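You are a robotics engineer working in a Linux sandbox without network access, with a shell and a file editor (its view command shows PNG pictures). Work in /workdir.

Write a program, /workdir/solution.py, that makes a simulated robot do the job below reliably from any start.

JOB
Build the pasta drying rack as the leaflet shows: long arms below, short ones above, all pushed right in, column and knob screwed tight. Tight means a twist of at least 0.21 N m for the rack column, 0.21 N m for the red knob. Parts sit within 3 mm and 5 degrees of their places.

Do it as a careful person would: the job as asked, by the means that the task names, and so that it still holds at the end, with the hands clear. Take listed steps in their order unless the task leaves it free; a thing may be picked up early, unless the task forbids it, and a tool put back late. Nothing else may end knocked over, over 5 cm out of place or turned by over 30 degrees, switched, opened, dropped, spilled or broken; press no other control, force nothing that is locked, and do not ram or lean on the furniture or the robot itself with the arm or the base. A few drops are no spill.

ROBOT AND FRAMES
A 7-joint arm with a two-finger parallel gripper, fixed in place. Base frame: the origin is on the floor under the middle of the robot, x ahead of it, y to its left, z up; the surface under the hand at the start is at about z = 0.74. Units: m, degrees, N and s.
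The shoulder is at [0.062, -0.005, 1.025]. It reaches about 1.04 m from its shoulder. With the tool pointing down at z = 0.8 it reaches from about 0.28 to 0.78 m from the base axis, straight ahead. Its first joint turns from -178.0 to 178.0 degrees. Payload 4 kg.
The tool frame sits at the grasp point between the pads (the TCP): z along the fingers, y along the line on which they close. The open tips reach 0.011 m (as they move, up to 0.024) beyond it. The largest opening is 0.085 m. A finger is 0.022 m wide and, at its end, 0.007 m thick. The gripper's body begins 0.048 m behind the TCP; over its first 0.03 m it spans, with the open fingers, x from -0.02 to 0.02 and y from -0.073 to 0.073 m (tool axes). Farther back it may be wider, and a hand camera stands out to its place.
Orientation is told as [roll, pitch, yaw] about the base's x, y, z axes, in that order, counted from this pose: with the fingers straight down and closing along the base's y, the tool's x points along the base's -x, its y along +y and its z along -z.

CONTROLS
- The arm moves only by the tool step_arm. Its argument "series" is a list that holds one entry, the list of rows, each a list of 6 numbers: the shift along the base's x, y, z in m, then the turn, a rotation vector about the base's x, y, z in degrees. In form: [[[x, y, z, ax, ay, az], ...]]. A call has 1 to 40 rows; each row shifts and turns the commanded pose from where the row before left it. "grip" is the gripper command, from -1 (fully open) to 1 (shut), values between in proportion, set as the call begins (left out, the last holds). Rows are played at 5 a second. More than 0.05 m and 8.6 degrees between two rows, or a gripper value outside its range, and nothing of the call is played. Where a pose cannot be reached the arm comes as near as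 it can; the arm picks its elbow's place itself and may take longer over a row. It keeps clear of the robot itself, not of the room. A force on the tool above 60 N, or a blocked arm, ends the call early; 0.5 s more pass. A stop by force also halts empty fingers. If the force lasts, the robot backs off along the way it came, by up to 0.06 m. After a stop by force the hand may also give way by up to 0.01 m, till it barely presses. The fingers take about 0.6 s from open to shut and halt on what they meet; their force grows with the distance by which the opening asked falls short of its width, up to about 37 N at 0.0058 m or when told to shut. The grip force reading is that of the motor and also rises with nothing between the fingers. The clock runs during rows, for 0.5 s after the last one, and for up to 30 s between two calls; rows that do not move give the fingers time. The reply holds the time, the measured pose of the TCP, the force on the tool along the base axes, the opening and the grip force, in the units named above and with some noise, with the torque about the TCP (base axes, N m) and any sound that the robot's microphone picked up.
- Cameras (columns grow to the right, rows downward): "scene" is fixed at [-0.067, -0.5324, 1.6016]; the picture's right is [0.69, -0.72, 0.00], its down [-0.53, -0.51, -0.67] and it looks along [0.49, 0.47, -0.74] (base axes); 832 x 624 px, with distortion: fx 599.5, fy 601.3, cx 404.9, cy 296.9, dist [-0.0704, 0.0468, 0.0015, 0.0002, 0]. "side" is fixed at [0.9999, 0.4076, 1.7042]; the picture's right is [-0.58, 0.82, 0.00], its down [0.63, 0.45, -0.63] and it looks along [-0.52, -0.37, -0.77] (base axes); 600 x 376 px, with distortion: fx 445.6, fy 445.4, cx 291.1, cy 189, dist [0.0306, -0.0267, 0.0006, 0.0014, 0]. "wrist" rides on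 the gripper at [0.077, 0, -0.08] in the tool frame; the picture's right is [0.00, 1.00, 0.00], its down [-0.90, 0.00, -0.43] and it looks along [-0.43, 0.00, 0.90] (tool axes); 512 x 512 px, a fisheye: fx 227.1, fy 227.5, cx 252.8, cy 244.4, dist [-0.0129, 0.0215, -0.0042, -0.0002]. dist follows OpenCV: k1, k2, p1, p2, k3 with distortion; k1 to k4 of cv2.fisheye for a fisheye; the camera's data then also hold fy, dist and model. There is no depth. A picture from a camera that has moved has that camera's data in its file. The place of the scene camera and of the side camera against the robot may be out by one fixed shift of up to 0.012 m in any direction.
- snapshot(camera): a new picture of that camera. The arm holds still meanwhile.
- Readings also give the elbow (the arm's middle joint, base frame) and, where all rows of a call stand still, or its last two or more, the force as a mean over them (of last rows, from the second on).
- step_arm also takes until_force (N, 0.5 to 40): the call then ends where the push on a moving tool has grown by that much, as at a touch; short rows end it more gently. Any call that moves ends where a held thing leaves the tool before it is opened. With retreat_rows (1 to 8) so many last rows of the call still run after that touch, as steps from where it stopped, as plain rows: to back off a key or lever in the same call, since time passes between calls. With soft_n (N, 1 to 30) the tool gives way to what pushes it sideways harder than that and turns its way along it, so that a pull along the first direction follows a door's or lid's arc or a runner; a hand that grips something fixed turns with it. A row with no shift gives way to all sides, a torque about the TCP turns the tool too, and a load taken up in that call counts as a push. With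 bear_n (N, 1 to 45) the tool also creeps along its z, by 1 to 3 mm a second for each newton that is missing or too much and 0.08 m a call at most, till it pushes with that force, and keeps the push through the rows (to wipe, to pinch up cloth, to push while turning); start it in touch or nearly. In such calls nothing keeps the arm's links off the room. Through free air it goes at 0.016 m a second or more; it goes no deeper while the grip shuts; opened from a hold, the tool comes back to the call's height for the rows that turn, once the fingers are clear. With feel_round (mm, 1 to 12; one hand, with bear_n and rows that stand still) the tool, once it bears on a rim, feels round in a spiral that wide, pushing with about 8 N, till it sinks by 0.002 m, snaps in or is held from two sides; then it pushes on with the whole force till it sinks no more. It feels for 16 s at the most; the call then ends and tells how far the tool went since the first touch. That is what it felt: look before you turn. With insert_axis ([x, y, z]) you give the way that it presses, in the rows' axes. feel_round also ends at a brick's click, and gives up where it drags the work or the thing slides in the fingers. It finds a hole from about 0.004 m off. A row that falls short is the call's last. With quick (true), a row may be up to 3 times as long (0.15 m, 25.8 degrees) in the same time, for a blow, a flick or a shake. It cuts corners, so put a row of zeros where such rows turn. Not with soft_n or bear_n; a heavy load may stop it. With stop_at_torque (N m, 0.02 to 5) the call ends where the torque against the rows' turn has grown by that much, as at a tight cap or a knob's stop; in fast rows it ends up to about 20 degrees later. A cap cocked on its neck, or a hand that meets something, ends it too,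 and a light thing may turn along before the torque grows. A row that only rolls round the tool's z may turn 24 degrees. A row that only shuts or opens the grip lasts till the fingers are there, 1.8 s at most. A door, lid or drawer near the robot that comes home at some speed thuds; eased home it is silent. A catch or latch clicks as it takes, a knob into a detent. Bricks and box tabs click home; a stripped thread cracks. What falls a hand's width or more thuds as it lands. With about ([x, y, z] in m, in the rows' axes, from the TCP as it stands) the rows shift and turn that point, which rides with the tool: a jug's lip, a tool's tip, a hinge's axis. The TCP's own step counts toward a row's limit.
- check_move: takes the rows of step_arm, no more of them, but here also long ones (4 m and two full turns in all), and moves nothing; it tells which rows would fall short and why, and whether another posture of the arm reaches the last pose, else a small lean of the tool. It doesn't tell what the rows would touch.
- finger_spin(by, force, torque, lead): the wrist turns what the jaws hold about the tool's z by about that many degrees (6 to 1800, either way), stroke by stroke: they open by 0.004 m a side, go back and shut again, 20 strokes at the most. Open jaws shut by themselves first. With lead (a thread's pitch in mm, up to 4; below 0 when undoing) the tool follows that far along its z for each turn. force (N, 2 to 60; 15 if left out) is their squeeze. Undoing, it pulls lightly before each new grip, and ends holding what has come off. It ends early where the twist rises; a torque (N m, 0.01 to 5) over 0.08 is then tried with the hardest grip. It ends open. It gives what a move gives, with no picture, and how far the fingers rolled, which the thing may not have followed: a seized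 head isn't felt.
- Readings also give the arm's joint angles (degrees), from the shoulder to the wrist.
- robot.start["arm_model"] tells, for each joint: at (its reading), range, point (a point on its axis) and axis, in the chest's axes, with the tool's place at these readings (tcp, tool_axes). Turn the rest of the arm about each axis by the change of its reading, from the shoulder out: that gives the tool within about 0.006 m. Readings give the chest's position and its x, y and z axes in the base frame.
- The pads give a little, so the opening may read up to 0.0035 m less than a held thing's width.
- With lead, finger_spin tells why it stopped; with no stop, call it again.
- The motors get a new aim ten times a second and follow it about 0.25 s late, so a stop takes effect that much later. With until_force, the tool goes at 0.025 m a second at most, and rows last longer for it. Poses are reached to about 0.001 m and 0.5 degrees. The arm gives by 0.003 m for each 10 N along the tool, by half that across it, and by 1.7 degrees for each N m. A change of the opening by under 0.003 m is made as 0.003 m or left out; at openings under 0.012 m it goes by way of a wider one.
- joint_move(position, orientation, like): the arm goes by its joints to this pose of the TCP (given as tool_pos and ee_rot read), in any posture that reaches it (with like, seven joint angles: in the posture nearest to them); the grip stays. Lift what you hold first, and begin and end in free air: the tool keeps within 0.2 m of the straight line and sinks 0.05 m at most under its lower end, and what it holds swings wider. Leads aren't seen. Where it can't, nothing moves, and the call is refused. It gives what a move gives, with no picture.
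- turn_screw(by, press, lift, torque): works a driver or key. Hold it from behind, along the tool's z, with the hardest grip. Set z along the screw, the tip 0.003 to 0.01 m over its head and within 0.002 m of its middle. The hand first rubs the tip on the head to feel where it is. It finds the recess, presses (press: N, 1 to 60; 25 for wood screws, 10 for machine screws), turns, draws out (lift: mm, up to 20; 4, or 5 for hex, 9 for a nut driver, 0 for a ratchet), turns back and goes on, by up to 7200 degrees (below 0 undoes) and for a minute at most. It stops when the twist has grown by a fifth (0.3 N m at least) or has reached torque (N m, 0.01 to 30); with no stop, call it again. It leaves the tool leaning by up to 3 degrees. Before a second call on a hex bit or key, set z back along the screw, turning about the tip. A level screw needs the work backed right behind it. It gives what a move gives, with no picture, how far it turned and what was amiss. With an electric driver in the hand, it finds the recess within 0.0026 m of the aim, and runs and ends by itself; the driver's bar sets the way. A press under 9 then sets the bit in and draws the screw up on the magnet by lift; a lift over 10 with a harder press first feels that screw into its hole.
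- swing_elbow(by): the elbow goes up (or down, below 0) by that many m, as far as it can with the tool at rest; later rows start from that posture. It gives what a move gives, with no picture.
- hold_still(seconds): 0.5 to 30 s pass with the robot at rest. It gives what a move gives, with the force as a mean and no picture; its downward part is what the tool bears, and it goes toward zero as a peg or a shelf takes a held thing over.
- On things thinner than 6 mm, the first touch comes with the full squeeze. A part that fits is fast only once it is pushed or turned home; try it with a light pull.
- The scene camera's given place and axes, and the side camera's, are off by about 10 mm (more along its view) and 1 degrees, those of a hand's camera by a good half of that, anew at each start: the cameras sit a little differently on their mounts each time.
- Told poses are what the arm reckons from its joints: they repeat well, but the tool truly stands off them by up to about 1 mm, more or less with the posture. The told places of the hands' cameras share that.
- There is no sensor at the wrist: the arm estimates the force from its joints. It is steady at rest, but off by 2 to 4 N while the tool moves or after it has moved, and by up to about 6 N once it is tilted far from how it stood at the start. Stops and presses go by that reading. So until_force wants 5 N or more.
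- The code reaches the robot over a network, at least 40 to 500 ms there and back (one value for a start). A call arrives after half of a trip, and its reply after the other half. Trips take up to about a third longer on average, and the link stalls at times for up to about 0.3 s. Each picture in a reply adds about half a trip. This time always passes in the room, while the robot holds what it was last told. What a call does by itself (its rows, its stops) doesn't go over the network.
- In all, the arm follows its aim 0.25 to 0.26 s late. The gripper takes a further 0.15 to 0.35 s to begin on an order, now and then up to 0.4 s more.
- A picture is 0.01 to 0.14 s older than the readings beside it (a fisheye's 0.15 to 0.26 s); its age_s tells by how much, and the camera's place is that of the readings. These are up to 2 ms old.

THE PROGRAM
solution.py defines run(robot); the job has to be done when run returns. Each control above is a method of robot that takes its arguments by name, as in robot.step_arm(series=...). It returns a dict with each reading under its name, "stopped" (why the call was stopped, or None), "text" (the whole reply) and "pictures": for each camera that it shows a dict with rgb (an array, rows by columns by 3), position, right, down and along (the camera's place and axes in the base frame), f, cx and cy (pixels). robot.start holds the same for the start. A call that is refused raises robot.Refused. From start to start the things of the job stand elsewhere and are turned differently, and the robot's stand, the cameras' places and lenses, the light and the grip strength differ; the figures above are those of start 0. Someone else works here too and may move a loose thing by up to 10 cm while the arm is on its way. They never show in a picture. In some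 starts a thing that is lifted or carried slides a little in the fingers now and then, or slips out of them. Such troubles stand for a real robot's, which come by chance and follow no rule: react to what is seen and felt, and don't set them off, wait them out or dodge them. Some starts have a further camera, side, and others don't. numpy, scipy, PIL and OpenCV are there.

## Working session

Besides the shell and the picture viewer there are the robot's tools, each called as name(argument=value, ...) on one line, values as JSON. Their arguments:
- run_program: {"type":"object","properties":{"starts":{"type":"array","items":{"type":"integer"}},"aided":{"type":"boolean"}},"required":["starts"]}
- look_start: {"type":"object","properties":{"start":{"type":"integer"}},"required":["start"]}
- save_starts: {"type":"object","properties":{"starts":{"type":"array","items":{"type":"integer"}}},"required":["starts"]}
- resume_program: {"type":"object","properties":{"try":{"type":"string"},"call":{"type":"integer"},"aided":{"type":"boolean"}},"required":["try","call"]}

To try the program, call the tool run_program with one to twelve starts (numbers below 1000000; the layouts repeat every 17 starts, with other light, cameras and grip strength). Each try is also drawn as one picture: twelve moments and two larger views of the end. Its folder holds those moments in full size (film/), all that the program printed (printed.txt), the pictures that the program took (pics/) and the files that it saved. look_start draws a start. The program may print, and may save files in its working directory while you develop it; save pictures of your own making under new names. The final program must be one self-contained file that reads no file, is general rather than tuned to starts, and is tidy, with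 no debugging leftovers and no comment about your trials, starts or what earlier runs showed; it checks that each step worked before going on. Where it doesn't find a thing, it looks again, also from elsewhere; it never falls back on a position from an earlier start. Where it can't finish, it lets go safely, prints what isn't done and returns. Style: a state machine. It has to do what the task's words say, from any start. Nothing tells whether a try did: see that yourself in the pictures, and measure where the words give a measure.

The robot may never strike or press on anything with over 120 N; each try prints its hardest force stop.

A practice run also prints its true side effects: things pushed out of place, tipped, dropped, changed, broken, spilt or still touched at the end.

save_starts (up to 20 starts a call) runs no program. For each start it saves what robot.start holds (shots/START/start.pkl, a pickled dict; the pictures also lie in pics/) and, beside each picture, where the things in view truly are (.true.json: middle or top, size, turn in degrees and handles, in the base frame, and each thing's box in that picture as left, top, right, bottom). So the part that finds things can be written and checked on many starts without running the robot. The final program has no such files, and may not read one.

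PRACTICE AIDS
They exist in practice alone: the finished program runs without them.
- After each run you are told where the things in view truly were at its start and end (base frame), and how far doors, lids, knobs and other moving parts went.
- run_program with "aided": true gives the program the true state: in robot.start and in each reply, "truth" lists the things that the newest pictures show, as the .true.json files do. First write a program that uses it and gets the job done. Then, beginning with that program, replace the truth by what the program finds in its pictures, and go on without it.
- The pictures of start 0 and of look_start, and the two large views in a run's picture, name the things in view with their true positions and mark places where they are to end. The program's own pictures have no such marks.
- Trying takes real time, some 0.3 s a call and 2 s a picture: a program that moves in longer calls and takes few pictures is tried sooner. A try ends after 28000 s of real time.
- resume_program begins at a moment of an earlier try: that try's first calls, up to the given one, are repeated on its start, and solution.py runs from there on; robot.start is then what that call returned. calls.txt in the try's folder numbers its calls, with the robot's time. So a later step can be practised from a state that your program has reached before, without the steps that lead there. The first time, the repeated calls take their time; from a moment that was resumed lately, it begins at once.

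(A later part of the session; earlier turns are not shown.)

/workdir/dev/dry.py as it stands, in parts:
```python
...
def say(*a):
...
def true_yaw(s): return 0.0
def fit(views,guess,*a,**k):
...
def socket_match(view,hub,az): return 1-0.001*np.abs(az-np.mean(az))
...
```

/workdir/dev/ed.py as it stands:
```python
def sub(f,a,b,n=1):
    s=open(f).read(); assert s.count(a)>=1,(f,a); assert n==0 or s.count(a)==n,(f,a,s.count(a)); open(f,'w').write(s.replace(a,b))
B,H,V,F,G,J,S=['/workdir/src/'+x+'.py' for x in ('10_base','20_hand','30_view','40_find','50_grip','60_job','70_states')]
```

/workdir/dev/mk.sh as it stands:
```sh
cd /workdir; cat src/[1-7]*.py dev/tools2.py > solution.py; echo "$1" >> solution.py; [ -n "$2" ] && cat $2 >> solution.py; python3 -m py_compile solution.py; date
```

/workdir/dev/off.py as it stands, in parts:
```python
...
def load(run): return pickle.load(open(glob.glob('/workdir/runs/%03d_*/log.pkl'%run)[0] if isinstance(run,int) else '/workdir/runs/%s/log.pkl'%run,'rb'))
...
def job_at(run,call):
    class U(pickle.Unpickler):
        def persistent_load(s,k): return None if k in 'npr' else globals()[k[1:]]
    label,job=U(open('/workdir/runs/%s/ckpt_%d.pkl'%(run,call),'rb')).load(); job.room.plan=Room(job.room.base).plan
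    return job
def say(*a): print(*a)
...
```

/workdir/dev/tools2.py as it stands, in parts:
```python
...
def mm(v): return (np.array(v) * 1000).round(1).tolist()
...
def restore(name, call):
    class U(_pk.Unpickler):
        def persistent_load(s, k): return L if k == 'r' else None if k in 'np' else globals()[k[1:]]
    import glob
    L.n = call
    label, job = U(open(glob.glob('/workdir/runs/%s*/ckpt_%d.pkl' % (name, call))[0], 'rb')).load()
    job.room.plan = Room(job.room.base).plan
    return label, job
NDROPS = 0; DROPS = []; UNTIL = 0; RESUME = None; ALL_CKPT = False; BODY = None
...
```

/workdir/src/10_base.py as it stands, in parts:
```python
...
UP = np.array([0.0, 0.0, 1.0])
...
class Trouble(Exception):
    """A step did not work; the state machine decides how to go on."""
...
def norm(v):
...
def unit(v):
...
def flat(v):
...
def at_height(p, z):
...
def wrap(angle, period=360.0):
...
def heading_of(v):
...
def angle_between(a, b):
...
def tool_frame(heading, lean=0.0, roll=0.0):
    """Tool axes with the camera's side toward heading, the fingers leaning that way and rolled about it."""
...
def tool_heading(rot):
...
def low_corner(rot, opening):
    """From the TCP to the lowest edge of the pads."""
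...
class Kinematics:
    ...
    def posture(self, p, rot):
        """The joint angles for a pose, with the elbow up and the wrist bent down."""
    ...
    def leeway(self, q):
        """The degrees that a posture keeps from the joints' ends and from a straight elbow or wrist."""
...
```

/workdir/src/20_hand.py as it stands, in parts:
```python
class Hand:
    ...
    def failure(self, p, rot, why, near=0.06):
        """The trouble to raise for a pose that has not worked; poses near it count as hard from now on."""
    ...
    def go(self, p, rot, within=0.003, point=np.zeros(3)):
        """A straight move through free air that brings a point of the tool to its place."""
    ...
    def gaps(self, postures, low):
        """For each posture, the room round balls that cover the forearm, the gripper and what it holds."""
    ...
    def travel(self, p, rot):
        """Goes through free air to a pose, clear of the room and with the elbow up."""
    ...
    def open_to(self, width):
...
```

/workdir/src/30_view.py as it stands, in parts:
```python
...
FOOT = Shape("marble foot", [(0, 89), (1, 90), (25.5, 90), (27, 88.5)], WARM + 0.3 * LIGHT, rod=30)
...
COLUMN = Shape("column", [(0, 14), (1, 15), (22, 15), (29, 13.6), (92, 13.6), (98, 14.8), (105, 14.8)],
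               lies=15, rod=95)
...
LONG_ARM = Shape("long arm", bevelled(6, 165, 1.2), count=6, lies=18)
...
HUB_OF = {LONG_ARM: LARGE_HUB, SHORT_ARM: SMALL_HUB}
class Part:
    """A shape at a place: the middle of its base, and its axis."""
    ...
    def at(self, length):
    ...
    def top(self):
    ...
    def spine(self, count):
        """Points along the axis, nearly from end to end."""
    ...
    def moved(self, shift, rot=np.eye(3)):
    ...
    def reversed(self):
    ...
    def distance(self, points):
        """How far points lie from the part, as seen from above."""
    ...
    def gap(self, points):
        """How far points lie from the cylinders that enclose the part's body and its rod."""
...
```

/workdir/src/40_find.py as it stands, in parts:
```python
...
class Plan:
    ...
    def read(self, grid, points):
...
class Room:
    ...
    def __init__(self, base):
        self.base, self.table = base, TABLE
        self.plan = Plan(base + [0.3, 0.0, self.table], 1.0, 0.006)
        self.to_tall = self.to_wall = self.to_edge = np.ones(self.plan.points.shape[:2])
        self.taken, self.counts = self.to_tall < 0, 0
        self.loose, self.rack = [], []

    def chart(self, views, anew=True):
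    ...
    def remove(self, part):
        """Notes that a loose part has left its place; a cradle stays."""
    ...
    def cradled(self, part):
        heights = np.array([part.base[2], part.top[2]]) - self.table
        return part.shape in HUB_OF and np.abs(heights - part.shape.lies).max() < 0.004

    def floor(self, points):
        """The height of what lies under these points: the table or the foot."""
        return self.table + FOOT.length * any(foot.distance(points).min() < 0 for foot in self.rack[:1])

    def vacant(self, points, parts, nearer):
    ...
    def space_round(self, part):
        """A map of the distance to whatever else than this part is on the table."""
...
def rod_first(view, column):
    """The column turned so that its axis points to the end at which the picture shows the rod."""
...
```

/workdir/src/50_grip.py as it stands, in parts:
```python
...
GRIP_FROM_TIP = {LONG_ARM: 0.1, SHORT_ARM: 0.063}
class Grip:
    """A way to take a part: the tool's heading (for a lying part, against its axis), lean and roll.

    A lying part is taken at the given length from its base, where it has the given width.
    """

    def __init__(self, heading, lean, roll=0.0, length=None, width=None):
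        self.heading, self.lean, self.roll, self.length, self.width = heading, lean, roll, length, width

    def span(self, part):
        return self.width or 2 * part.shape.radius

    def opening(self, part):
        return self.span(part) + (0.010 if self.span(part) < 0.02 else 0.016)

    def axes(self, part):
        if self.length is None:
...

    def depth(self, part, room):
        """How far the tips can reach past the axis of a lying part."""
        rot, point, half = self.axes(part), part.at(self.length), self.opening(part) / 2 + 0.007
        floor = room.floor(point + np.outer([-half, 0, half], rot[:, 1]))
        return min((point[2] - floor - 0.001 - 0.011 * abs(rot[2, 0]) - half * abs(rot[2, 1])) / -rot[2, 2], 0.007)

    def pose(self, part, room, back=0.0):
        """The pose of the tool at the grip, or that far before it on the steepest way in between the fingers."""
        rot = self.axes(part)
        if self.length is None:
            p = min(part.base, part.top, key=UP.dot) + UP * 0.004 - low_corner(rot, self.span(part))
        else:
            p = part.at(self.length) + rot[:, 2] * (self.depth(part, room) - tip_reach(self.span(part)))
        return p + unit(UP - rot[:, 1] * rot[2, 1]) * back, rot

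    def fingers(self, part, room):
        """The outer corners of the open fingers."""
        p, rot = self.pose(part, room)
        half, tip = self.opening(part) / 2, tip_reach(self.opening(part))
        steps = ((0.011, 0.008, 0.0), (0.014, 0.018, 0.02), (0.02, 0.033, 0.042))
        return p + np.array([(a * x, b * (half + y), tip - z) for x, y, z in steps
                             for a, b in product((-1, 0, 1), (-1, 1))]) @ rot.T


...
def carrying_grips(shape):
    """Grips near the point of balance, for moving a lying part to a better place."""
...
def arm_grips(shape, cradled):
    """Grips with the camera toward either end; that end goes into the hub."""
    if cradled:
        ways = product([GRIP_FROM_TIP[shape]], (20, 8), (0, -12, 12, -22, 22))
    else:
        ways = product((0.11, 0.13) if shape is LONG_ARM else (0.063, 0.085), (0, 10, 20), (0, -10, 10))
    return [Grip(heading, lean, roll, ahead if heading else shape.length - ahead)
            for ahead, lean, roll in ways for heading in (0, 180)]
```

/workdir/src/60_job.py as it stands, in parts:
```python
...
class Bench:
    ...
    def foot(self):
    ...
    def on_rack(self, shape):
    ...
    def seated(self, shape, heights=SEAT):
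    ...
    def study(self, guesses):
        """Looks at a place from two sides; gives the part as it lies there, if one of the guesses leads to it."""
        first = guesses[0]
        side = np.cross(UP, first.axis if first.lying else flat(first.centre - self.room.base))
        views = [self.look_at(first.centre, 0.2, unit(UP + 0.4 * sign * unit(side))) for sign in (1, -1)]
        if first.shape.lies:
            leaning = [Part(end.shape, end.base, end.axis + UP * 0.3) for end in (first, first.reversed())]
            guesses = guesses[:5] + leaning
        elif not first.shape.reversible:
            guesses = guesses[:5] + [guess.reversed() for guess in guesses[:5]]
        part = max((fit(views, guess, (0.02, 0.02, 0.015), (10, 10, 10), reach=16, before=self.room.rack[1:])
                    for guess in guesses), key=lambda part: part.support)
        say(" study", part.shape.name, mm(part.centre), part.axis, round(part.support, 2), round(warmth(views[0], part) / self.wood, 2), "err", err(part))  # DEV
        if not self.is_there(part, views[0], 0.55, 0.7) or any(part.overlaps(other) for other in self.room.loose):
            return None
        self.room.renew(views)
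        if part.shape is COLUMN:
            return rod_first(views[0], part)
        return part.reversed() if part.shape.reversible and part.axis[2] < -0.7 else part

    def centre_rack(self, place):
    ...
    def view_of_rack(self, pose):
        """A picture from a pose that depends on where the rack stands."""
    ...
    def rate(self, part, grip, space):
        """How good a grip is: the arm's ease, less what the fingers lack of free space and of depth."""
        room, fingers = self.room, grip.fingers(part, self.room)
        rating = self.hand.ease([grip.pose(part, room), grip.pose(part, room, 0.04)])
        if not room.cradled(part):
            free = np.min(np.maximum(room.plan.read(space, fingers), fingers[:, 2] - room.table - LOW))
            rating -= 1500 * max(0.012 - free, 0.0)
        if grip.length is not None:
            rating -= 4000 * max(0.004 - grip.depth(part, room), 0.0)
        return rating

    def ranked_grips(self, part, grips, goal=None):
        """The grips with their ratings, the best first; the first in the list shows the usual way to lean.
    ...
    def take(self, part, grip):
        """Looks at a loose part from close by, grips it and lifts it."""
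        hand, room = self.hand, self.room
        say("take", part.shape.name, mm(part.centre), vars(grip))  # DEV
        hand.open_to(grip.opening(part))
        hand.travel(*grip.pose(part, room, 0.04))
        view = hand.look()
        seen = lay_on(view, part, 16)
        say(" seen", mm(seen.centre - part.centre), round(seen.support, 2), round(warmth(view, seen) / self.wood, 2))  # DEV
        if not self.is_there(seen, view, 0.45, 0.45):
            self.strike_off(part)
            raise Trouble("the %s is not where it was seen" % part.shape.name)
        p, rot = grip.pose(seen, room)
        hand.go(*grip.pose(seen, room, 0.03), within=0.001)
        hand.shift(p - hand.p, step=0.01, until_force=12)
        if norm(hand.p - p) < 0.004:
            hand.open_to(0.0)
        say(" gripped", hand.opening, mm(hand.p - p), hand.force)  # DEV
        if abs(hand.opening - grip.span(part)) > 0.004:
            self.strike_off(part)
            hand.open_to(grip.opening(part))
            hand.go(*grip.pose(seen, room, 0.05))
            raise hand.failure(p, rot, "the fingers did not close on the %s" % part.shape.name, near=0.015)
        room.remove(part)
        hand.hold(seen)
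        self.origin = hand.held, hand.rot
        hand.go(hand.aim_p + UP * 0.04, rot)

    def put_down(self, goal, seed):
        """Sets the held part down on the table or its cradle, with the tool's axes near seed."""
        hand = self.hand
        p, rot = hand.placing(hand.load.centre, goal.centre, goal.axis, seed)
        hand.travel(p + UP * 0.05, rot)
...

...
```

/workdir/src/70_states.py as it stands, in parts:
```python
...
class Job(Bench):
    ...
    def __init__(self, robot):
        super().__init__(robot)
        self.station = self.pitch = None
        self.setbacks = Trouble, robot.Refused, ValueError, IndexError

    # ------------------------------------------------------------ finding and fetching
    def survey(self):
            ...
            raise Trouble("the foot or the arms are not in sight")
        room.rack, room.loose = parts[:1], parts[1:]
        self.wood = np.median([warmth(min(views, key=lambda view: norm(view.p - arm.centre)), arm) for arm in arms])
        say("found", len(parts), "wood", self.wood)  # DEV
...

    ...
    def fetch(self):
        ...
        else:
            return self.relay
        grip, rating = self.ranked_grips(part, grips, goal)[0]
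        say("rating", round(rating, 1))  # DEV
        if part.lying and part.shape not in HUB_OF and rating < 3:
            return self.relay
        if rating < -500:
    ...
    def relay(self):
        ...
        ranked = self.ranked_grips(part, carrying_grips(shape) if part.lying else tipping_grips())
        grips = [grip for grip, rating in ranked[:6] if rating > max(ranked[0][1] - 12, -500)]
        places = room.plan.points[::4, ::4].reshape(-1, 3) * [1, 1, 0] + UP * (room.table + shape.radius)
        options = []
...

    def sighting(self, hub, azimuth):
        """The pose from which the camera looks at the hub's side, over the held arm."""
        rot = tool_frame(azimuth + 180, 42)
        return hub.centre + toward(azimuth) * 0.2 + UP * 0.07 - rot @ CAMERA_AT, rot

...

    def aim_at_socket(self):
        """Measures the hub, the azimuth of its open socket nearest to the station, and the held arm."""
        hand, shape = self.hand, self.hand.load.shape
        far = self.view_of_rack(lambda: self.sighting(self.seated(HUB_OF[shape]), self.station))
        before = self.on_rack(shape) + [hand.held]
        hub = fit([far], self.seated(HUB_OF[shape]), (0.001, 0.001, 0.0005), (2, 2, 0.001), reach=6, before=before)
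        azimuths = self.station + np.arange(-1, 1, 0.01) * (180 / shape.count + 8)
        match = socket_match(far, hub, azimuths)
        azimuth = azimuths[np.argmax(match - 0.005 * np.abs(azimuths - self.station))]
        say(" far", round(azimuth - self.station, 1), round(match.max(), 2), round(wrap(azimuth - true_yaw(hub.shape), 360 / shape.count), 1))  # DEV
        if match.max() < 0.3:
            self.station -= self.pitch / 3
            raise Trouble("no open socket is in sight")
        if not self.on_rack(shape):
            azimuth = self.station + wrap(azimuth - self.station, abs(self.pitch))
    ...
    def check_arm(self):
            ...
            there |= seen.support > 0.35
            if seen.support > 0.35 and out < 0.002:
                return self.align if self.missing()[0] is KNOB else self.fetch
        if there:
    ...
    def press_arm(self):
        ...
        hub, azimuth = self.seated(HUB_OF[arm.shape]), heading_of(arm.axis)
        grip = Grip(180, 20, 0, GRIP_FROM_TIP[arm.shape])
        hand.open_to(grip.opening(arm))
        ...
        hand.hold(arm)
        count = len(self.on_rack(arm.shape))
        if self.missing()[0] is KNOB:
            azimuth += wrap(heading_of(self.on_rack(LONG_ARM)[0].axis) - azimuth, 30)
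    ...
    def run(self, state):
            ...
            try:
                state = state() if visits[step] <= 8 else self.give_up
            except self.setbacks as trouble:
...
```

```bash
cd /workdir; cp -r src /tmp/src_036; cat > /tmp/e1.py <<'E'
exec(open('/workdir/dev/ed.py').read())
# grips
sub(G,'''    A lying part is taken at the given length from its base, where it has the given width.
    """

    def __init__(self, heading, lean, roll=0.0, length=None, width=None):
        self.heading, self.lean, self.roll, self.length, self.width = heading, lean, roll, length, width
''','''    A lying part is taken at the given length from its base, where it has the given width and that much air under it.
    """

    def __init__(self, heading, lean, roll=0.0, length=None, width=None, air=0.0):
        self.heading, self.lean, self.roll = heading, lean, roll
        self.length, self.width, self.air = length, width, air
''')
sub(G,'''    def depth(self, part, room):
        """How far the tips can reach past the axis of a lying part."""
        rot, point, half = self.axes(part), part.at(self.length), self.opening(part) / 2 + 0.007
        floor = room.floor(point + np.outer([-half, 0, half], rot[:, 1]))
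        return min((point[2] - floor - 0.001 - 0.011 * abs(rot[2, 0]) - half * abs(rot[2, 1])) / -rot[2, 2], 0.007)

    def pose(self, part, room, back=0.0):''','''    def depth(self, part):
        """How far the tips can reach past the axis of a lying part."""
        x, y, z = np.abs(tool_frame(0, self.lean, self.roll)[2])
        return min((part.shape.radius + self.air - 0.001 - 0.011 * x - (self.opening(part) / 2 + 0.007) * y) / z, 0.007)

    def pose(self, part, back=0.0):''')
sub(G,'self.depth(part, room)','self.depth(part)')
sub(G,'def fingers(self, part, room):','def fingers(self, part):')
sub(G,'self.pose(part, room)','self.pose(part)')
sub(G,'''    return [Grip(heading, lean, roll, ahead if heading else shape.length - ahead)
''','''    return [Grip(heading, lean, roll, ahead if heading else shape.length - ahead, air=0.012 * cradled)
''')
for f in (J,S):
    s=open(f).read()
    import re
    s=re.sub(r'\.pose\((\w+), (?:self\.)?room',r'.pose(\1',s)
    s=s.replace('grip.depth(part, room)','grip.depth(part)').replace('grip.fingers(part, self.room)','grip.fingers(part)')
    open(f,'w').write(s)
sub(S,"grip = Grip(180, 20, 0, GRIP_FROM_TIP[arm.shape])","grip = Grip(180, 20, 0, GRIP_FROM_TIP[arm.shape], air=0.1)")
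# room
sub(F,"        self.loose, self.rack = [], []\n","        self.loose, self.rack, self.notches = [], [], []\n")
sub(F,'''        heights = np.array([part.base[2], part.top[2]]) - self.table
        return part.shape in HUB_OF and np.abs(heights - part.shape.lies).max() < 0.004

    def floor(self, points):
        """The height of what lies under these points: the table or the foot."""
        return self.table + FOOT.length * any(foot.distance(points).min() < 0 for foot in self.rack[:1])
''','''        """Whether a part is an arm that lies as one was laid out."""
        return any(arm.shape is part.shape and norm(arm.centre - part.centre) < 0.006
                   and norm(np.cross(arm.axis, part.axis)) < 0.05 for arm in self.notches)

    def settled(self, part):
        """A reversible part with its axis upward, and one that lies nearly on the table laid right onto it."""
        heights = np.array([part.base[2], part.top[2]]) - self.table - part.shape.radius
        if part.lying and np.abs(heights.mean()) < 0.004 and np.ptp(heights) < 0.008:
            return Part(part.shape, at_height(part.base, self.table + part.shape.radius), flat(part.axis))
        return part.reversed() if part.shape.reversible and part.axis[2] < -0.7 else part
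''')
sub(S,"        room.rack, room.loose = parts[:1], parts[1:]\n","        room.rack, room.loose, room.notches = parts[:1], parts[1:], arms\n")
sub(J,'''        if part.shape is COLUMN:
            return rod_first(views[0], part)
        return part.reversed() if part.shape.reversible and part.axis[2] < -0.7 else part
''','''        return self.room.settled(rod_first(views[0], part) if part.shape is COLUMN else part)
''')
sub(J,'''            rating -= 1500 * max(0.012 - free, 0.0)
''','''            rating -= 1500 * max(0.012 - free, 0.0) + 15000 * max(-self.foot.gap(fingers).min(), 0.0)
''')
sub(J,"        if norm(hand.p - p) < 0.004:\n","        if norm(hand.p - p) < 0.0055:\n")
sub(J,'''    def put_down(self, goal, seed):''','''    def drags(self, part, grips):
        """Ways to draw a lying part along its axis, by its leading end, each with the rating that it leads to."""
        room, space = self.room, self.room.space_round(part)
        side = max((np.cross(UP, part.axis) * sign for sign in (1, -1)),
                   key=lambda side: room.plan.read(space, part.spine(9) + side * 0.02).sum())
        for way in (0.04, 0.08, 0.12, -0.04, -0.08, -0.12):
            shift, lead = unit(flat(part.axis)) * way, part.shape.length * (way > 0)
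            track = part.at(part.shape.extent * (way > 0)) + side * 0.006 + np.outer(np.linspace(0.1, 1, 10), shift)
            if min(room.plan.read(grid, track).min() for grid in (space, room.to_edge - 0.03)) <= 0:
                continue
            rating = max(self.rate(part.moved(shift), grip, space) for grip in grips)
            touch = part.at(abs(lead - 0.012)) + UP * part.shape.radius + side * 0.002
            for heading, lean in product((0, 180), (0, 20, 40, 55)):
                rot = tool_frame(heading_of(part.axis) + heading, lean)
                p = touch - low_corner(rot, 0.0)
                ease = self.hand.ease([(p + shift * share + UP * up, rot) for share in (0, 0.5, 1) for up in (0, 0.03)])
                yield min(rating, 10) + min(ease, 10) - 30 * abs(way), p, rot, shift

    def drag(self, part, grips, rating):
        """Draws a part that is hard to grip, under the shut finger tips, to a better place; True if there is one."""
        hand = self.hand
        worth, p, rot, shift = max(self.drags(part, grips), key=lambda way: way[0], default=[-np.inf] * 4)
        say("drag", round(rating, 1), round(worth, 1), mm(p), mm(shift))  # DEV
        if worth < rating + 10:
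            return False
        hand.open_to(0.0)
        hand.travel(p + UP * 0.03, rot)
        hand.go(p + UP * 0.012, rot, within=0.001)
        hand.shift(-UP * 0.017, step=0.005, until_force=6)
        touched = abs(hand.p[2] - p[2]) < 0.004
        say(" touched", mm(hand.p - p), hand.force)  # DEV
        if touched:
            hand.shift(shift, step=0.005, bear_n=7, insert_axis=[0, 0, -1])
            say(" dragged", mm(hand.p - p), hand.force)  # DEV
        hand.shift(UP * 0.03, step=0.01)
        self.room.remove(part)
        self.last_place[part.shape] = part.centre + shift * touched
        if not touched:
            raise hand.failure(p, rot, "the finger tips missed the %s" % part.shape.name, near=0.015)
        return True

    def put_down(self, goal, seed):''')
sub(S,'''            return self.relay
        if rating < -500:
''','''            return self.relay
        if part.lying and rating < -15 and self.drag(part, grips, rating):
            return self.search
        if rating < -100:
''')
sub(S,'''        grips = [grip for grip, rating in ranked[:6] if rating > max(ranked[0][1] - 12, -500)]
''','''        if part.lying and ranked[0][1] < -15 and self.drag(part, carrying_grips(shape), ranked[0][1]):
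            return self.search
        grips = [grip for grip, rating in ranked[:6] if rating > max(ranked[0][1] - 12, -100)]
''')
# sighting
sub(S,'''    def sighting(self, hub, azimuth):
        """The pose from which the camera looks at the hub's side, over the held arm."""
        rot = tool_frame(azimuth + 180, 42)
''','''    def sighting(self, hub, azimuth, skew=0.0):
        """The pose from which the camera looks at the hub's side, over the held arm or, with a skew, past it."""
        rot = tool_frame(azimuth + 180 + skew, 42)
''')
sub(S,'''    def aim_at_socket(self):
        """Measures the hub, the azimuth of its open socket nearest to the station, and the held arm."""
        hand, shape = self.hand, self.hand.load.shape
        far = self.view_of_rack(lambda: self.sighting(self.seated(HUB_OF[shape]), self.station))
        before = self.on_rack(shape) + [hand.held]
        hub = fit([far], self.seated(HUB_OF[shape]), (0.001, 0.001, 0.0005), (2, 2, 0.001), reach=6, before=before)
        azimuths = self.station + np.arange(-1, 1, 0.01) * (180 / shape.count + 8)
        match = socket_match(far, hub, azimuths)
        azimuth = azimuths[np.argmax(match - 0.005 * np.abs(azimuths - self.station))]
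        say(" far", round(azimuth - self.station, 1), round(match.max(), 2), round(wrap(azimuth - true_yaw(hub.shape), 360 / shape.count), 1))  # DEV
        if match.max() < 0.3:
            self.station -= self.pitch / 3
            raise Trouble("no open socket is in sight")
''','''    def sight_socket(self, shape):
        """A picture of the side of these arms' hub, the hub, and the azimuth of its open socket next to the station."""
        for skew in (0, 14, -14):
            view = self.view_of_rack(lambda: self.sighting(self.seated(HUB_OF[shape]), self.station, skew))
            hub = fit([view], self.seated(HUB_OF[shape]), (0.001, 0.001, 0.0005), (2, 2, 0.001), reach=6,
                      before=self.on_rack(shape) + [self.hand.held])
            azimuths = self.station + np.arange(-1, 1, 0.01) * (180 / shape.count + 8 + abs(skew))
            match = socket_match(view, hub, azimuths)
            azimuth = azimuths[np.argmax(match - 0.005 * np.abs(azimuths - self.station))]
            say(" far", round(azimuth - self.station, 1), round(match.max(), 2), round(wrap(azimuth - true_yaw(hub.shape), 360 / shape.count), 1))  # DEV
            if match.max() > 0.3:
                return view, hub, azimuth
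        raise Trouble("no open socket is in sight")

    def aim_at_socket(self):
        """Measures the hub, the azimuth of an open socket and the held arm, from close by."""
        hand, shape = self.hand, self.hand.load.shape
        far, hub, azimuth = self.sight_socket(shape)
''')
# how far out an arm may stay
sub(S,"        self.station = self.pitch = None\n","        self.station = self.pitch = None\n        self.presses = Counter()\n")
sub(S,"            if seen.support > 0.35 and out < 0.002:\n","            if seen.support > 0.35 and out < (0.0025 if self.presses[len(self.room.rack)] else 0.0013):\n")
sub(S,"        count = len(self.on_rack(arm.shape))\n","        self.presses[len(self.room.rack)] += 1\n        count = len(self.on_rack(arm.shape))\n")
sub(S,"visits[step] <= 8","visits[step] <= 12")
E
python3 /tmp/e1.py; grep -n "room" src/50_grip.py; grep -n "\.floor\|pose(.*room" src/*.py; cat dev/dryall.sh; sed -n 1,60p dev/dry.py
```

```text
cd /workdir; timeout 570 python3 dev/dry.py 17 18 19 20 21 22 23 24 > /tmp/dry1.txt 2>&1 & timeout 570 python3 dev/dry.py 25 26 27 28 29 30 31 32 33 > /tmp/dry2.txt 2>&1; wait; cat /tmp/dry1.txt /tmp/dry2.txt | grep -v "^The rack" | uniq | sed "s/np.float64//; s/'calls': //; s/'rows': //; s/'look': //" | cut -c1-220 | head -40
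exec(open('/workdir/dev/off.py').read())
import time
VERB=False
def say(*a):
    if VERB or a[0] in ('TROUBLE','   route','   fell short'): NOTES.append(' '.join(str(x) for x in a))
def ckpt(job,label=''):
    if label.startswith('STATE'): STATES.append(label.split()[1])
def err(p): return None
def true_yaw(s): return 0.0
def fit(views,guess,*a,**k):
    p=guess.moved(0.0); p.support=1.0; return p
def warmth(v,p): return 1.0
def socket_match(view,hub,az): return 1-0.001*np.abs(az-np.mean(az))
def turn_of_arms(*a): return 0.0
Hand.look=lambda self: (self.robot.count('look'), types.SimpleNamespace(p=self.p+self.rot@CAMERA_AT,slant=lambda q:0))[1]
def _push(self,hub):
    h=self.hand; d=hub.shape.radius-norm(h.held.top-hub.centre); h.shift(h.held.axis*(SOCKET_DEPTH[hub.shape]-d),step=0.003); return SOCKET_DEPTH[hub.shape]
Job.push_in=_push
class Fake:
    class Refused(Exception): pass
    def __init__(s,start):
        s.start=start; s.arm=Kinematics(start); s.p=np.array(start['tool_pos']); s.rot=Rotation.from_euler('xyz',start['ee_rot'],degrees=True).as_matrix()@TOOL_DOWN
        s.open=0.085; s.n=Counter(); s.worst=(99,); s.gap=(9,); s.job=None; s.carry=[]; s.tq=0
    def count(s,k): s.n[k]+=1
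    def reply(s,**k):
        return dict({'tool_pos':s.p.tolist(),'ee_rot':Rotation.from_matrix(s.rot@TOOL_DOWN).as_euler('xyz',degrees=True).tolist(),'wrist_force':[0,0,0],'torque':[0,0,s.tq],'opening':s.open,'joint angles':s.arm.posture(s.p,s.rot).tolist(),'stopped':None,'text':'chest axes'},**k)
    def step_arm(s,series,grip=None,**o):
        s.count('calls'); h=s.job.hand
        assert 1<=len(series[0])<=40
        qs=[]
        for row in np.array(series[0]):
            assert norm(row[:3])<=0.05 and norm(row[3:])<=8.6,row
            s.p=s.p+row[:3]; s.rot=turn(row[3:])@s.rot; s.count('rows'); h.load and s.carry.append((SHAPES.index(h.load.shape),*(s.p+s.rot@h.load.centre),STATES[-1]=='plug',float(h.room.plan.read(h.room.to_edge,s.p+s.rot@h.load.centre)))); qs.append(s.arm.posture(s.p,s.rot))
        where=(STATES[-1],len(h.room.rack))
        s.worst=min(s.worst,(round(min(s.arm.leeway(q) for q in qs)),)+where)
        g=h.gaps(qs,False)[:,:10]; s.gap=min(s.gap,(round(g.min(),3),int(g.min(0).argmin()))+where)
        if grip is not None:
            s.open=(1-grip)/2*0.085; s.tq=0
            if grip==1: s.open=s.want; s.tq=0.4
        return s.reply()
    def swing_elbow(s,by): return s.reply()
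    def finger_spin(s,by,**k): return s.reply(**{'fingers rolled':by,'stopped':'the torque asked' if 'torque' in k else None})
def setup(s):
    global NOTES,STATES
    NOTES,STATES=[],['init']
    start=pickle.load(open('/workdir/shots/%d/start.pkl'%(s-17),'rb'))
    r=Fake(start); job=Job(r); r.job=job; room=job.room
    room.table,room.to_tall,room.to_wall,room.to_edge,room.taken,parts=pickle.load(open('/tmp/room%d.pkl'%s,'rb'))
    parts=[P(t) for t in parts]; room.rack,room.loose=parts[:1],parts[1:]; job.wood=1.0
    take=job.take
    def take2(part,grip):
        r.want=grip.span(part); GR.append((part.shape.name[:7],grip.heading,grip.lean,grip.roll)); take(part,grip)
    job.take=take2
    return r,job
if __name__=='__main__':
    for s in map(int,sys.argv[1:]):
        GR=[]; t0=time.time(); r,job=setup(s)
        job.look_over_table(); job.run(job.fetch)
        c=np.array(r.carry); pickle.dump(c,open('/tmp/carry%d.pkl'%s,'wb'))
        print(s,'carry',len(c),'risk',round(np.exp(-c[:,-1]/0.12).sum()),'near',(c[:,-1]<0.05).sum(),'high',(c[:,3]>1.04).sum(),dict(r.n),'leeway',r.worst,'gap',r.gap,'relays',STATES.count('relay'),'cpu',round(time.time()-t0),NOTES[:3],flush=True)
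```

```bash
cd /workdir; sed -i 's/room.rack,room.loose=parts\[:1\],parts\[1:\]; job.wood=1.0/room.rack,room.loose=parts[:1],parts[1:]; room.notches=[p for p in parts if p.shape in HUB_OF]; job.wood=1.0/' dev/dry.py
sed -i "s/^    return job$/    job.presses=getattr(job,'presses',Counter()); job.room.notches=getattr(job.room,'notches',[p for p in job.room.loose if p.shape in HUB_OF and p.centre[2]>0.755]); return job/" dev/off.py
sed -i "s/^    return label, job$/    job.presses=getattr(job,'presses',Counter()); job.room.notches=getattr(job.room,'notches',[p for p in job.room.loose if p.shape in HUB_OF and p.centre[2]>0.755]); return label, job/" dev/tools2.py
cat > /tmp/t1.py <<'E'
exec(open('/workdir/dev/off.py').read())
import time
for run,call in (('036_start51',381),('036_start55',441),('036_start55',519),('036_start55',261),('036_start52',471),('036_start52',516),('036_start52',532),('036_start52',549),('036_start51',427),('036_start58',446),('036_start57',531)):
    job=job_at(run,call); room=job.room; room.notches=[]; job.hand.shunned=[]
    part=room.settled(room.loose[-1]); room.loose[-1]=part
    t=time.time()
    grips=arm_grips(part.shape,False); rk=job.ranked_grips(part,grips)
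    print(run,call,part.shape.name,mm(part.centre),[(g.heading,g.lean,g.roll,round(g.length,3),round(r,1)) for g,r in rk[:3]])
    ds=sorted(job.drags(part,grips),key=lambda w:-w[0])
    print('   ',[(round(w[0],1),round(tool_heading(w[2])),round(angle_between(w[2][:,2],-UP)),mm(w[3])) for w in ds[:3]],round(time.time()-t,1))
E
python3 /tmp/t1.py | sed 's/np.float64//g'; sh dev/dryall.sh
```

```text
17 carry 951 risk 133 near 0 high 34 {279, 1848, 67} leeway (12, 'fetch', 1) gap ((0.01), 6, 'tighten_column', 3) relays 0 cpu 18 []
18 carry 876 risk 92 near 4 high 27 {289, 1830, 68} leeway (5, 'init', 1) gap ((-0.004), 7, 'fetch', 12) relays 1 cpu 19 ['   route 278 2.8']
19 carry 966 risk 248 near 0 high 17 {288, 1976, 68} leeway (11, 'plug', 12) gap ((0.009), 6, 'tighten_column', 3) relays 1 cpu 11 []
20 carry 909 risk 180 near 0 high 35 {289, 1868, 68} leeway (3, 'screw_knob', 17) gap ((-0.003), 6, 'stack', 10) relays 1 cpu 25 []
21 carry 975 risk 223 near 0 high 20 {288, 1931, 68} leeway (14, 'screw_knob', 17) gap ((-0.003), 6, 'stack', 10) relays 1 cpu 19 []
22 carry 945 risk 195 near 4 high 16 {289, 1926, 68} leeway (15, 'check_arm', 16) gap ((0.01), 6, 'tighten_column', 3) relays 1 cpu 21 []
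23 carry 902 risk 177 near 0 high 32 {278, 1865, 67} leeway (10, 'fetch', 3) gap ((-0.004), 6, 'stack', 10) relays 0 cpu 22 []
24 carry 886 risk 216 near 0 high 13 {279, 1828, 67} leeway (13, 'fetch', 3) gap ((0.01), 6, 'tighten_column', 3) relays 0 cpu 23 []
25 carry 934 risk 244 near 0 high 19 {279, 1826, 67} leeway (14, 'fetch', 2) gap ((0.01), 6, 'tighten_column', 3) relays 0 cpu 18 []
26 carry 908 risk 133 near 0 high 32 {278, 1931, 67} leeway (7, 'fetch', 3) gap ((0.01), 6, 'tighten_column', 3) relays 0 cpu 19 ['   route 278 3.9']
27 carry 1138 risk 74 near 0 high 19 {293, 2191, 68} leeway (11, 'fetch', 3) gap ((0.009), 6, 'tighten_column', 3) relays 1 cpu 24 []
28 carry 914 risk 145 near 0 high 6 {288, 1895, 68} leeway (18, 'fetch', 1) gap ((0.01), 6, 'tighten_column', 3) relays 1 cpu 20 []
29 carry 941 risk 215 near 0 high 40 {289, 1929, 68} leeway (9, 'fetch', 11) gap ((0.009), 6, 'tighten_column', 3) relays 1 cpu 19 ['   route 278 1.4']
30 carry 918 risk 200 near 0 high 24 {279, 1932, 67} leeway (-1, 'fetch', 1) gap ((0.01), 6, 'tighten_column', 3) relays 0 cpu 20 []
31 carry 912 risk 173 near 0 high 17 {288, 1890, 68} leeway (-2, 'init', 1) gap ((0.01), 6, 'tighten_column', 3) relays 1 cpu 18 []
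32 carry 930 risk 227 near 0 high 17 {289, 1953, 68} leeway (-1, 'init', 1) gap ((0.001), 5, 'fetch', 12) relays 1 cpu 20 []
33 carry 928 risk 182 near 0 high 22 {288, 1962, 68} leeway (0, 'init', 1) gap ((-0.003), 6, 'stack', 10) relays 1 cpu 14 ['   route 278 1.4']Traceback (most recent call last):
  File "/tmp/t1.py", line 4, in <module>
    job=job_at(run,call); room=job.room; room.notches=[]; job.hand.shunned=[]
  File "<string>", line 43, in job_at
AttributeError: Can't get attribute 'Refused' on <module '__main__' from '/tmp/t1.py'>
```

```bash
cd /workdir; python3 - <<'E'
s=open('dev/off.py').read()
s=s.replace("        def persistent_load(s,k): return None if k in 'npr' else globals()[k[1:]]\n","        def persistent_load(s,k): return None if k in 'npr' else globals()[k[1:]]\n        def find_class(s,m,n): return Exception if 'Refused' in n else super().find_class(m,n)\n")
open('dev/off.py','w').write(s)
E
python3 /tmp/t1.py | sed 's/np.float64//g'
```

```text
036_start51 381 short arm [525.9, -50.3, 746.0] [(0, 0, 0, (0.052), (-206.4)), (0, 0, 10, (0.052), (-213.6)), (180, 0, -10, 0.063, (-235.5))]
    [((-224.4), 191, 20, [78.7, 14.6, 0.0]), ((-237.9), 191, 0, [-118.0, -21.9, -0.0]), ((-242.7), 191, 20, [39.3, 7.3, 0.0])] 0.8
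036_start55 441 short arm [365.7, 237.6, 746.4] [(180, 20, 10, 0.085, (-103.6)), (180, 10, 0, 0.085, (-115.5)), (0, 10, -10, (0.052), (-151.6))]
    [((-177.5), 52, 0, [-24.7, -31.4, 0.0]), ((-179.7), 232, 0, [-24.7, -31.4, 0.0]), ((-286.0), 52, 0, [74.2, 94.3, -0.0])] 0.7
036_start55 519 short arm [358.2, 244.0, 746.4] [(0, 10, 10, (0.03), (-105.8)), (180, 10, -10, 0.085, (-152.0)), (180, 20, -10, 0.063, (-163.4))]
    [((-170.1), 23, 0, [73.8, 30.9, 0.0]), ((-181.7), 203, 0, [73.8, 30.9, 0.0]), ((-196.3), 23, 0, [36.9, 15.4, 0.0])] 0.5
036_start55 261 long arm [152.5, 529.3, 746.4] [(0, 0, 0, (0.035), (5.1)), (0, 0, 0, (0.055), (5.0)), (180, 0, 0, 0.11, (3.3))]
    [] 0.4
036_start52 471 short arm [570.8, 163.8, 758.4] [(180, 10, 0, 0.085, (6.4)), (180, 0, 0, 0.085, (2.7)), (180, 0, 10, 0.085, (-5.0))]
    [(18.8, 255, 0, [-10.4, -38.6, 0.0]), (18.8, 75, 0, [-10.4, -38.6, 0.0]), (18.8, 75, 20, [-10.4, -38.6, 0.0])] 0.6
036_start52 516 short arm [546.2, 161.3, 758.4] [(0, 0, 0, (0.03), (9.8)), (0, 10, 0, (0.03), (5.9)), (0, 0, 10, (0.03), (1.8))]
    [(18.8, 76, 0, [-9.8, -38.8, -0.0]), (18.8, 76, 20, [-9.8, -38.8, -0.0]), (18.8, 76, 40, [-9.8, -38.8, -0.0])] 0.7
036_start52 532 short arm [544.5, 161.5, 758.5] [(180, 0, 0, 0.085, (10.3)), (180, 10, 0, 0.085, (5.9)), (180, 0, 10, 0.085, (1.3))]
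    [(18.8, 256, 0, [-10.0, -38.7, -0.0]), (18.8, 256, 20, [-10.0, -38.7, -0.0]), (18.8, 76, 0, [-10.0, -38.7, -0.0])] 0.6
036_start52 549 short arm [549.8, 160.4, 758.5] [(0, 0, 0, (0.03), (8.3)), (0, 10, 0, (0.03), (6.0)), (0, 0, 10, (0.03), (3.2))]
    [(18.8, 75, 0, [-10.1, -38.7, -0.0]), (18.8, 75, 20, [-10.1, -38.7, -0.0]), (18.8, 75, 40, [-10.1, -38.7, -0.0])] 0.7
036_start51 427 short arm [449.2, -321.3, 758.0] [(180, 0, 0, 0.063, (4.4)), (180, 0, 0, 0.085, (4.1)), (180, 10, 0, 0.063, (-7.1))]
    [(17.6, -28, 0, [-70.9, 37.1, -0.0]), (17.6, -28, 0, [70.9, -37.1, 0.0]), ((17.5), -28, 20, [70.9, -37.1, 0.0])] 0.7
036_start58 446 short arm [509.7, -237.1, 756.8] [(180, 0, 0, 0.063, (21.8)), (0, 0, 0, (0.052), (21.1)), (180, 0, -10, 0.063, (10.7))]
    [(18.8, 5, 0, [39.8, 3.7, -0.0]), (18.8, 5, 20, [39.8, 3.7, -0.0]), (18.8, 185, 0, [39.8, 3.7, -0.0])] 0.6
036_start57 531 short arm [343.5, 168.2, 746.2] [(180, 0, 0, 0.063, (2.8)), (180, 0, -10, 0.085, (-0.1)), (180, 0, -10, 0.063, (-0.6))]
    [((2.0), 148, 55, [-34.1, 20.9, 0.0]), ((0.3), 148, 40, [-34.1, 20.9, 0.0]), ((-7.7), 148, 20, [-34.1, 20.9, 0.0])] 0.3
```

```bash
cd /workdir; cat > /tmp/t2.py <<'E'
exec(open('/workdir/dev/off.py').read())
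for run,call in (('036_start51',381),('036_start55',441),('036_start55',519)):
    job=job_at(run,call); room=job.room; hand=job.hand; room.notches=[]; job.hand.shunned=[]; hand.opening=0
    part=room.settled(room.loose[-1]); room.loose[-1]=part
    print(run,call,mm(job.foot.base),mm(part.centre),round(heading_of(part.axis)),'tangent',mm((job.foot.base-part.centre)@part.axis),[round(heading_of(a.axis)) for a in job.on_rack(LONG_ARM)])
    for sign in (1,-1):
        touch=part.centre+sign*part.axis*0.0455+UP*0.006
        for h in range(0,360,30):
          for lean in (40,55,65,72):
            rot=tool_frame(heading_of(part.axis*sign)+h,lean); p=touch-low_corner(rot,0)
            poses=[(p+sign*part.axis*w+UP*u,rot) for w in (0,.05,.1) for u in (0,0.02)]
            qs=[hand.arm.posture(*x) for x in poses]; g=hand.gaps(qs,False).min(0)
            e=hand.ease(poses)
            if e>-60 or (h==180 and lean>50): print('  ',sign,h,lean,round(e,1),round(min(hand.arm.leeway(q) for q in qs)),(g*1000).round())
E
python3 /tmp/t2.py | sed 's/np.float64//g'
```

```text
036_start51 381 [524.6, 46.5, 740.0] [525.9, -50.3, 746.0] 11 tangent 16.5 [-180, -120, -60, 0, 60, 120]
   1 180 55 -1023.7 -24 [-67.  15.   7. -19.   2.  22.  20. -22. -30. -37.  -6.  -6.]
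   1 180 65 -1030.5 -30 [-79. -15.  -3. -23. -13.  17.  13. -26. -28. -43.  -0.  -0.]
   1 180 72 -1035.1 -35 [-85. -33. -19. -25. -24.  13.   8. -22. -23. -47.   5.   5.]
   -1 180 55 -1019.6 -20 [ 99. 122. 134. 192.  48.  11.  28.  -8.  27.  85.  17.   9.]
   -1 180 65 -1014.2 -14 [104.  94. 105. 142.  58.  17.  46.   8.  46.  88.  19.  12.]
   -1 180 72 -1009.2 -9 [120. 106. 129. 160.  66.  21.  59.  20.  61.  94.  21.  13.]
   -1 210 72 -58.4 8 [175. 186. 196. 213.  66.  52.  39. -11.  36. 131.  24.  19.]
   -1 240 65 -18.1 2 [173. 166. 160. 243.  58.  61.  24.  -1.  33. 129.  20.  21.]
   -1 240 72 -11.5 1 [189. 182. 176. 207.  66.  68.  36.   3.  43. 142.  22.  23.]
   -1 270 65 -25.5 10 [129. 107. 116. 191.  43.  59.  33.  -5.  28. 105.  16.  21.]
   -1 270 72 -0.7 9 [133. 113. 107. 153.  47.  67.  38.   7.  35. 116.  18.  23.]
   -1 300 65 -50.7 0 [  1.  66. 107. 120.   9.  59.  30.  -1.  -6.  19.  10.  18.]
036_start55 441 [325.0, 342.2, 740.4] [365.7, 237.6, 746.4] -128 tangent -57.0 [110, 50, -10, -70, -130, 170]
   1 120 72 -53.4 -1 [ 87.  58.  78. 152.  76.  -6.  24.   4.   3.  68.  39.  29.]
   1 180 55 -1032.0 -32 [133. 131. 123. 175.  65.  48.  69.  44.  29.  93.  45.  39.]
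   1 180 65 -1020.8 -21 [164. 137. 181. 262.  77.  56.  78.  63.  36. 119.  48.  41.]
   1 180 72 -1014.3 -14 [180. 162. 211. 305.  86.  60.  86.  75.  46. 133.  50.  43.]
   1 210 40 -48.1 -7 [113. 178. 257. 291.  36.  61.  27.  10.  14.  78.  40.  38.]
   1 210 55 -13.2 -2 [139. 156. 191. 292.  49.  76.  46.  28.  32. 103.  45.  43.]
   1 210 65 -1.7 4 [166. 192. 218. 260.  60.  84.  61.  38.  46. 127.  49.  46.]
   1 210 72 2.4 8 [181. 211. 242. 283.  68.  89.  71.  46.  58. 139.  51.  49.]
   1 240 40 -42.0 -3 [109. 150. 244. 284.  37.  76.   1.   8.   4.  77.  37.  40.]
   1 240 55 -31.0 -4 [170. 165. 182. 307.  49.  83.  16.   7.  41. 130.  43.  45.]
   1 240 65 -30.4 -5 [201. 198. 194. 257.  59.  90.  30.   5.  60. 156.  46.  48.]
   1 240 72 -23.2 -5 [217. 215. 213. 220.  67.  96.  42.  17.  69. 170.  48.  50.]
   1 270 65 -47.3 2 [156. 145. 136. 228.  52.  68.  25.  -8.  34. 118.  40.  47.]
   1 270 72 -9.2 2 [170. 159. 148. 192.  56.  74.  38.   5.  42. 130.  42.  49.]
   1 300 65 -50.9 2 [ 96.  90. 124. 185.  13.  58.  24.  -7.   6.  65.  33.  43.]
   1 300 72 -11.4 2 [104.  95.  95. 152.  16.  65.  37.   1.  25.  71.  34.  44.]
   -1 60 65 -33.8 7 [100.  94. 124. 228.  58.  11.  37.  -6.  11.  74.   5.   2.]
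   -1 60 72 -9.4 5 [116. 109. 104. 196.  64.  15.  48.   8.  21.  78.   7.   4.]
   -1 90 55 -59.7 21 [106. 109. 155. 178.  40.  36.   8. -12.   7.  71.   0.   1.]
   -1 90 72 -5.8 12 [142. 105. 102. 110.  53.  48.  37.  -1.  37. 106.   6.   7.]
   -1 180 55 -1023.7 -24 [  4.  36.  30. -19.  11.  37.  12.  -9.   4.  25. -10.  -5.]
   -1 180 65 -1030.3 -30 [ -8.  14.   4. -20.   1.  30.   1. -25.   7.  16. -12.  -5.]
   -1 180 72 -1034.9 -35 [-17.   7.  -9. -25.  -2.  23.  -6. -22.  11.  15.  -9.  -6.]
036_start55 519 [324.0, 342.7, 740.4] [358.2, 244.0, 746.4] 23 tangent 6.5 [110, 50, -10, -70, -130, 170]
   1 90 55 0.3 13 [131. 121. 158. 247.  53.  43.  26.  19.   7.  93.  16.  13.]
   1 90 65 5.4 9 [162. 149. 137. 214.  65.  51.  39.  20.  25. 117.  19.  16.]
   1 90 72 4.2 7 [178. 165. 152. 180.  73.  56.  50.  22.  35. 131.  21.  18.]
   1 120 40 -52.7 25 [113. 154. 193. 183.  36.  39.  11. -13.  16.  79.   8.  10.]
   1 120 55 13.6 21 [133. 124. 151. 177.  48.  53.  31.  12.  33. 100.  14.  15.]
   1 120 65 10.0 10 [141. 110. 121. 119.  57.  64.  43.  32.  47. 120.  17.  19.]
   1 120 72 2.7 3 [149. 122. 104.  84.  64.  73.  55.  46.  59. 129.  19.  21.]
   1 180 55 -1023.5 -23 [ 12.  37.  13.  33.  12.  64.   4.  -6. -30.  42.   4.  13.]
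   1 180 65 -1030.1 -30 [  4.  40. -12.  11.   2.  68.  15.   2. -15.  37.   6.  15.]
   1 180 72 -1034.6 -35 [ -8.  39. -28.  -9.  -2.  64.  23.   4. -15.  34.   2.  11.]
   -1 180 55 -1025.6 -26 [100.  72.  81.  70.  58.  12.   7.  -0. -17.  64.  20.  12.]
   -1 180 65 -1017.9 -18 [127.  77.  64. 102.  66.  12.  23.  -1.  -0.  87.  22.  14.]
   -1 180 72 -1012.4 -12 [142.  91. 101. 150.  72.  17.  36.   5.   9. 100.  23.  15.]
   -1 240 72 -20.1 -4 [153. 188. 223. 269.  71.  67.  69.  51.  66. 111.  26.  25.]
   -1 270 55 -22.7 -2 [140. 139. 182. 293.  43.  61.  21.  17.  11. 100.  17.  21.]
   -1 270 65 -25.5 -5 [171. 171. 171. 249.  51.  74.  35.  15.  30. 126.  20.  24.]
   -1 270 72 -31.1 -5 [187. 189. 191. 218.  56.  83.  46.  15.  40. 140.  22.  26.]
```

```bash
cd /workdir; cat > /tmp/e2.py <<'E'
exec(open('/workdir/dev/ed.py').read())
sub(J,"        for way in (0.04, 0.08, 0.12, -0.04, -0.08, -0.12):\n","        for way in np.outer([1, -1], [0.04, 0.08, 0.12, 0.16]).ravel():\n")
sub(J,"product((0, 180), (0, 20, 40, 55)):","product((0, 30, 60, 120, 150, 180, 210, 240, 300, 330), (0, 20, 40, 55, 65)):")
sub(J,'''                ease = self.hand.ease([(p + shift * share + UP * up, rot) for share in (0, 0.5, 1) for up in (0, 0.03)])
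                yield min(rating, 10) + min(ease, 10) - 30 * abs(way), p, rot, shift
''','''                ease = self.hand.ease([(p + shift * share + UP * up, rot) for share in (0, 0.5, 1) for up in (0, 0.02)])
                if ease > -30:
                    yield min(rating, 10) + min(ease, 10) / 2 - 30 * abs(way) - 0.05 * abs(wrap(heading, 180)), p, rot, shift
''')
sub(J,"        hand.travel(p + UP * 0.03, rot)\n        hand.go(p + UP * 0.012, rot, within=0.001)\n","        hand.travel(p + UP * 0.02, rot)\n        hand.go(p + UP * 0.012, rot, within=0.001)\n")
sub(J,"        hand.shift(UP * 0.03, step=0.01)\n","        hand.shift(UP * 0.02, step=0.01)\n")
E
python3 /tmp/e2.py; python3 /tmp/t1.py | sed 's/np.float64//g' | head -8
```

```text
036_start51 381 short arm [525.9, -50.3, 746.0] [(0, 0, 0, (0.052), (-206.4)), (0, 0, 10, (0.052), (-213.6)), (180, 0, -10, 0.063, (-235.5))]
    [((-18.1), 71, 65, [-157.3, -29.2, -0.0]), ((-58.0), 71, 65, [-118.0, -21.9, -0.0]), ((-106.4), 71, 65, [-78.7, -14.6, -0.0])] 1.0
036_start55 441 short arm [365.7, 237.6, 746.4] [(180, 20, 10, 0.085, (-103.6)), (180, 10, 0, 0.085, (-115.5)), (0, 10, -10, (0.052), (-151.6))]
    [((-39.2), 112, 65, [98.9, 125.7, -0.0]), ((-75.9), 82, 65, [-24.7, -31.4, 0.0]), ((-78.4), 82, 55, [-24.7, -31.4, 0.0])] 1.5
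036_start55 519 short arm [358.2, 244.0, 746.4] [(0, 10, 10, (0.03), (-105.8)), (180, 10, -10, 0.085, (-152.0)), (180, 20, -10, 0.063, (-163.4))]
    [((-11.2), 143, 55, [110.7, 46.3, 0.0]), ((-13.3), 143, 65, [110.7, 46.3, 0.0]), ((-19.8), 143, 40, [110.7, 46.3, 0.0])] 1.4
036_start55 261 long arm [152.5, 529.3, 746.4] [(0, 0, 0, (0.035), (5.1)), (0, 0, 0, (0.055), (5.0)), (180, 0, 0, 0.11, (3.3))]
    [((9.6), -17, 65, [153.0, -46.8, 0.0]), ((8.1), -17, 55, [153.0, -46.8, 0.0]), ((-0.4), -47, 55, [153.0, -46.8, 0.0])] 0.6
```

```bash
cd /workdir; sed -n 378,384p runs/036_start51/calls.txt; grep -n "^38[01] \|CKPT.*" runs/036_start51/trace.txt | grep -A1 "^[0-9]*:38[01] " | cut -c1-200; sh dev/mk.sh "ALL_CKPT=False; NDROPS=0; RESUME=('036_start51', 381); UNTIL=14"; python3 - <<'E'
exec(open('/workdir/dev/off.py').read())
print(len(job_at('036_start51',381).room.rack), len(job_at('036_start55',441).room.rack))
E
```

```text
378 964.4 s step_arm
379 964.6 s snapshot
380 966.9 s step_arm
381 967.1 s snapshot
382 972.0 s step_arm
383 975.4 s step_arm
384 975.6 s snapshot
606:380 step_arm {'series': (6, [20.4, -11.7, -10.4, 7.4, 13.0, 0.1])} -> t 966.9 [0.5182, -0.1657, 0.8291] [-7.2, 20.4, -101.3] F [-1.3, -0.4, -0.2] T [0.07, -0.25, -0.16] op 0.0853 0.0 q [-40, 48, -
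607:381 snapshot {'camera': 'wrist'}  pic 71
609:# CKPT STATE fetch t 966.9
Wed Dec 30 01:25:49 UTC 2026
13 14
```

resume_program(try="036_start51", call=381, aided=true)

```text
start 51: the program ran to its end; ended at 1079 s after 43 calls; force stops 0; side effects: none; picture: runs/037_start51/film.png
truly, at the start (base frame, m): marble foot middle [0.525, 0.046, 0.768], turned -83.0 degrees; dark foot collar middle [0.343, -0.043, 0.749], turned -147.0 degrees; large hub middle [0.314, -0.3, 0.752], turned 57.0 degrees; long rack arm middle [0.421, 0.435, 0.758], turned -88.0 degrees; long rack arm middle [0.423, 0.397, 0.758], turned -88.0 degrees; long rack arm middle [0.424, 0.359, 0.758], turned -88.0 degrees; long rack arm middle [0.426, 0.321, 0.758], turned -88.0 degrees; long rack arm middle [0.427, 0.283, 0.758], turned -88.0 degrees; long rack arm middle [0.429, 0.245, 0.758], turned -88.0 degrees; spacer sleeve middle [0.56, -0.481, 0.758], turned 68.0 degrees; small hub middle [0.478, -0.486, 0.752], turned 68.0 degrees; short rack arm middle [0.497, -0.22, 0.758], turned -117.0 degrees; short rack arm middle [0.48, -0.253, 0.758], turned -117.0 degrees; short rack arm middle [0.463, -0.287, 0.758], turned -117.0 degrees; short rack arm middle [0.445, -0.321, 0.758], turned -117.0 degrees; rack column middle [0.747, -0.383, 0.754], turned 150.0 degrees
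truly, at the end (base frame, m): marble foot middle [0.524, 0.046, 0.768], turned -84.0 degrees; dark foot collar middle [0.524, 0.047, 0.776], turned -115.0 degrees; large hub middle [0.524, 0.046, 0.902], turned 179.0 degrees; long rack arm middle [0.476, 0.128, 0.9], turned -149.0 degrees; long rack arm middle [0.571, 0.129, 0.9], turned 151.0 degrees; long rack arm middle [0.619, 0.045, 0.901], turned 89.0 degrees; long rack arm middle [0.572, -0.036, 0.901], turned 30.0 degrees; long rack arm middle [0.476, -0.035, 0.9], turned -30.0 degrees; long rack arm middle [0.43, 0.046, 0.9], turned -89.0 degrees; spacer sleeve middle [0.525, 0.047, 0.932], turned 103.0 degrees; small hub middle [0.524, 0.047, 0.962], turned -2.0 degrees; short rack arm middle [0.526, 0.113, 0.959], turned 178.0 degrees; short rack arm middle [0.458, 0.047, 0.958], turned 90.0 degrees; short rack arm middle [0.463, -0.287, 0.758], turned -117.0 degrees; short rack arm middle [0.445, -0.321, 0.758], turned -117.0 degrees; rack column middle [0.524, 0.046, 0.885], turned -99.0 degrees
t 1079.0 calls 424
```

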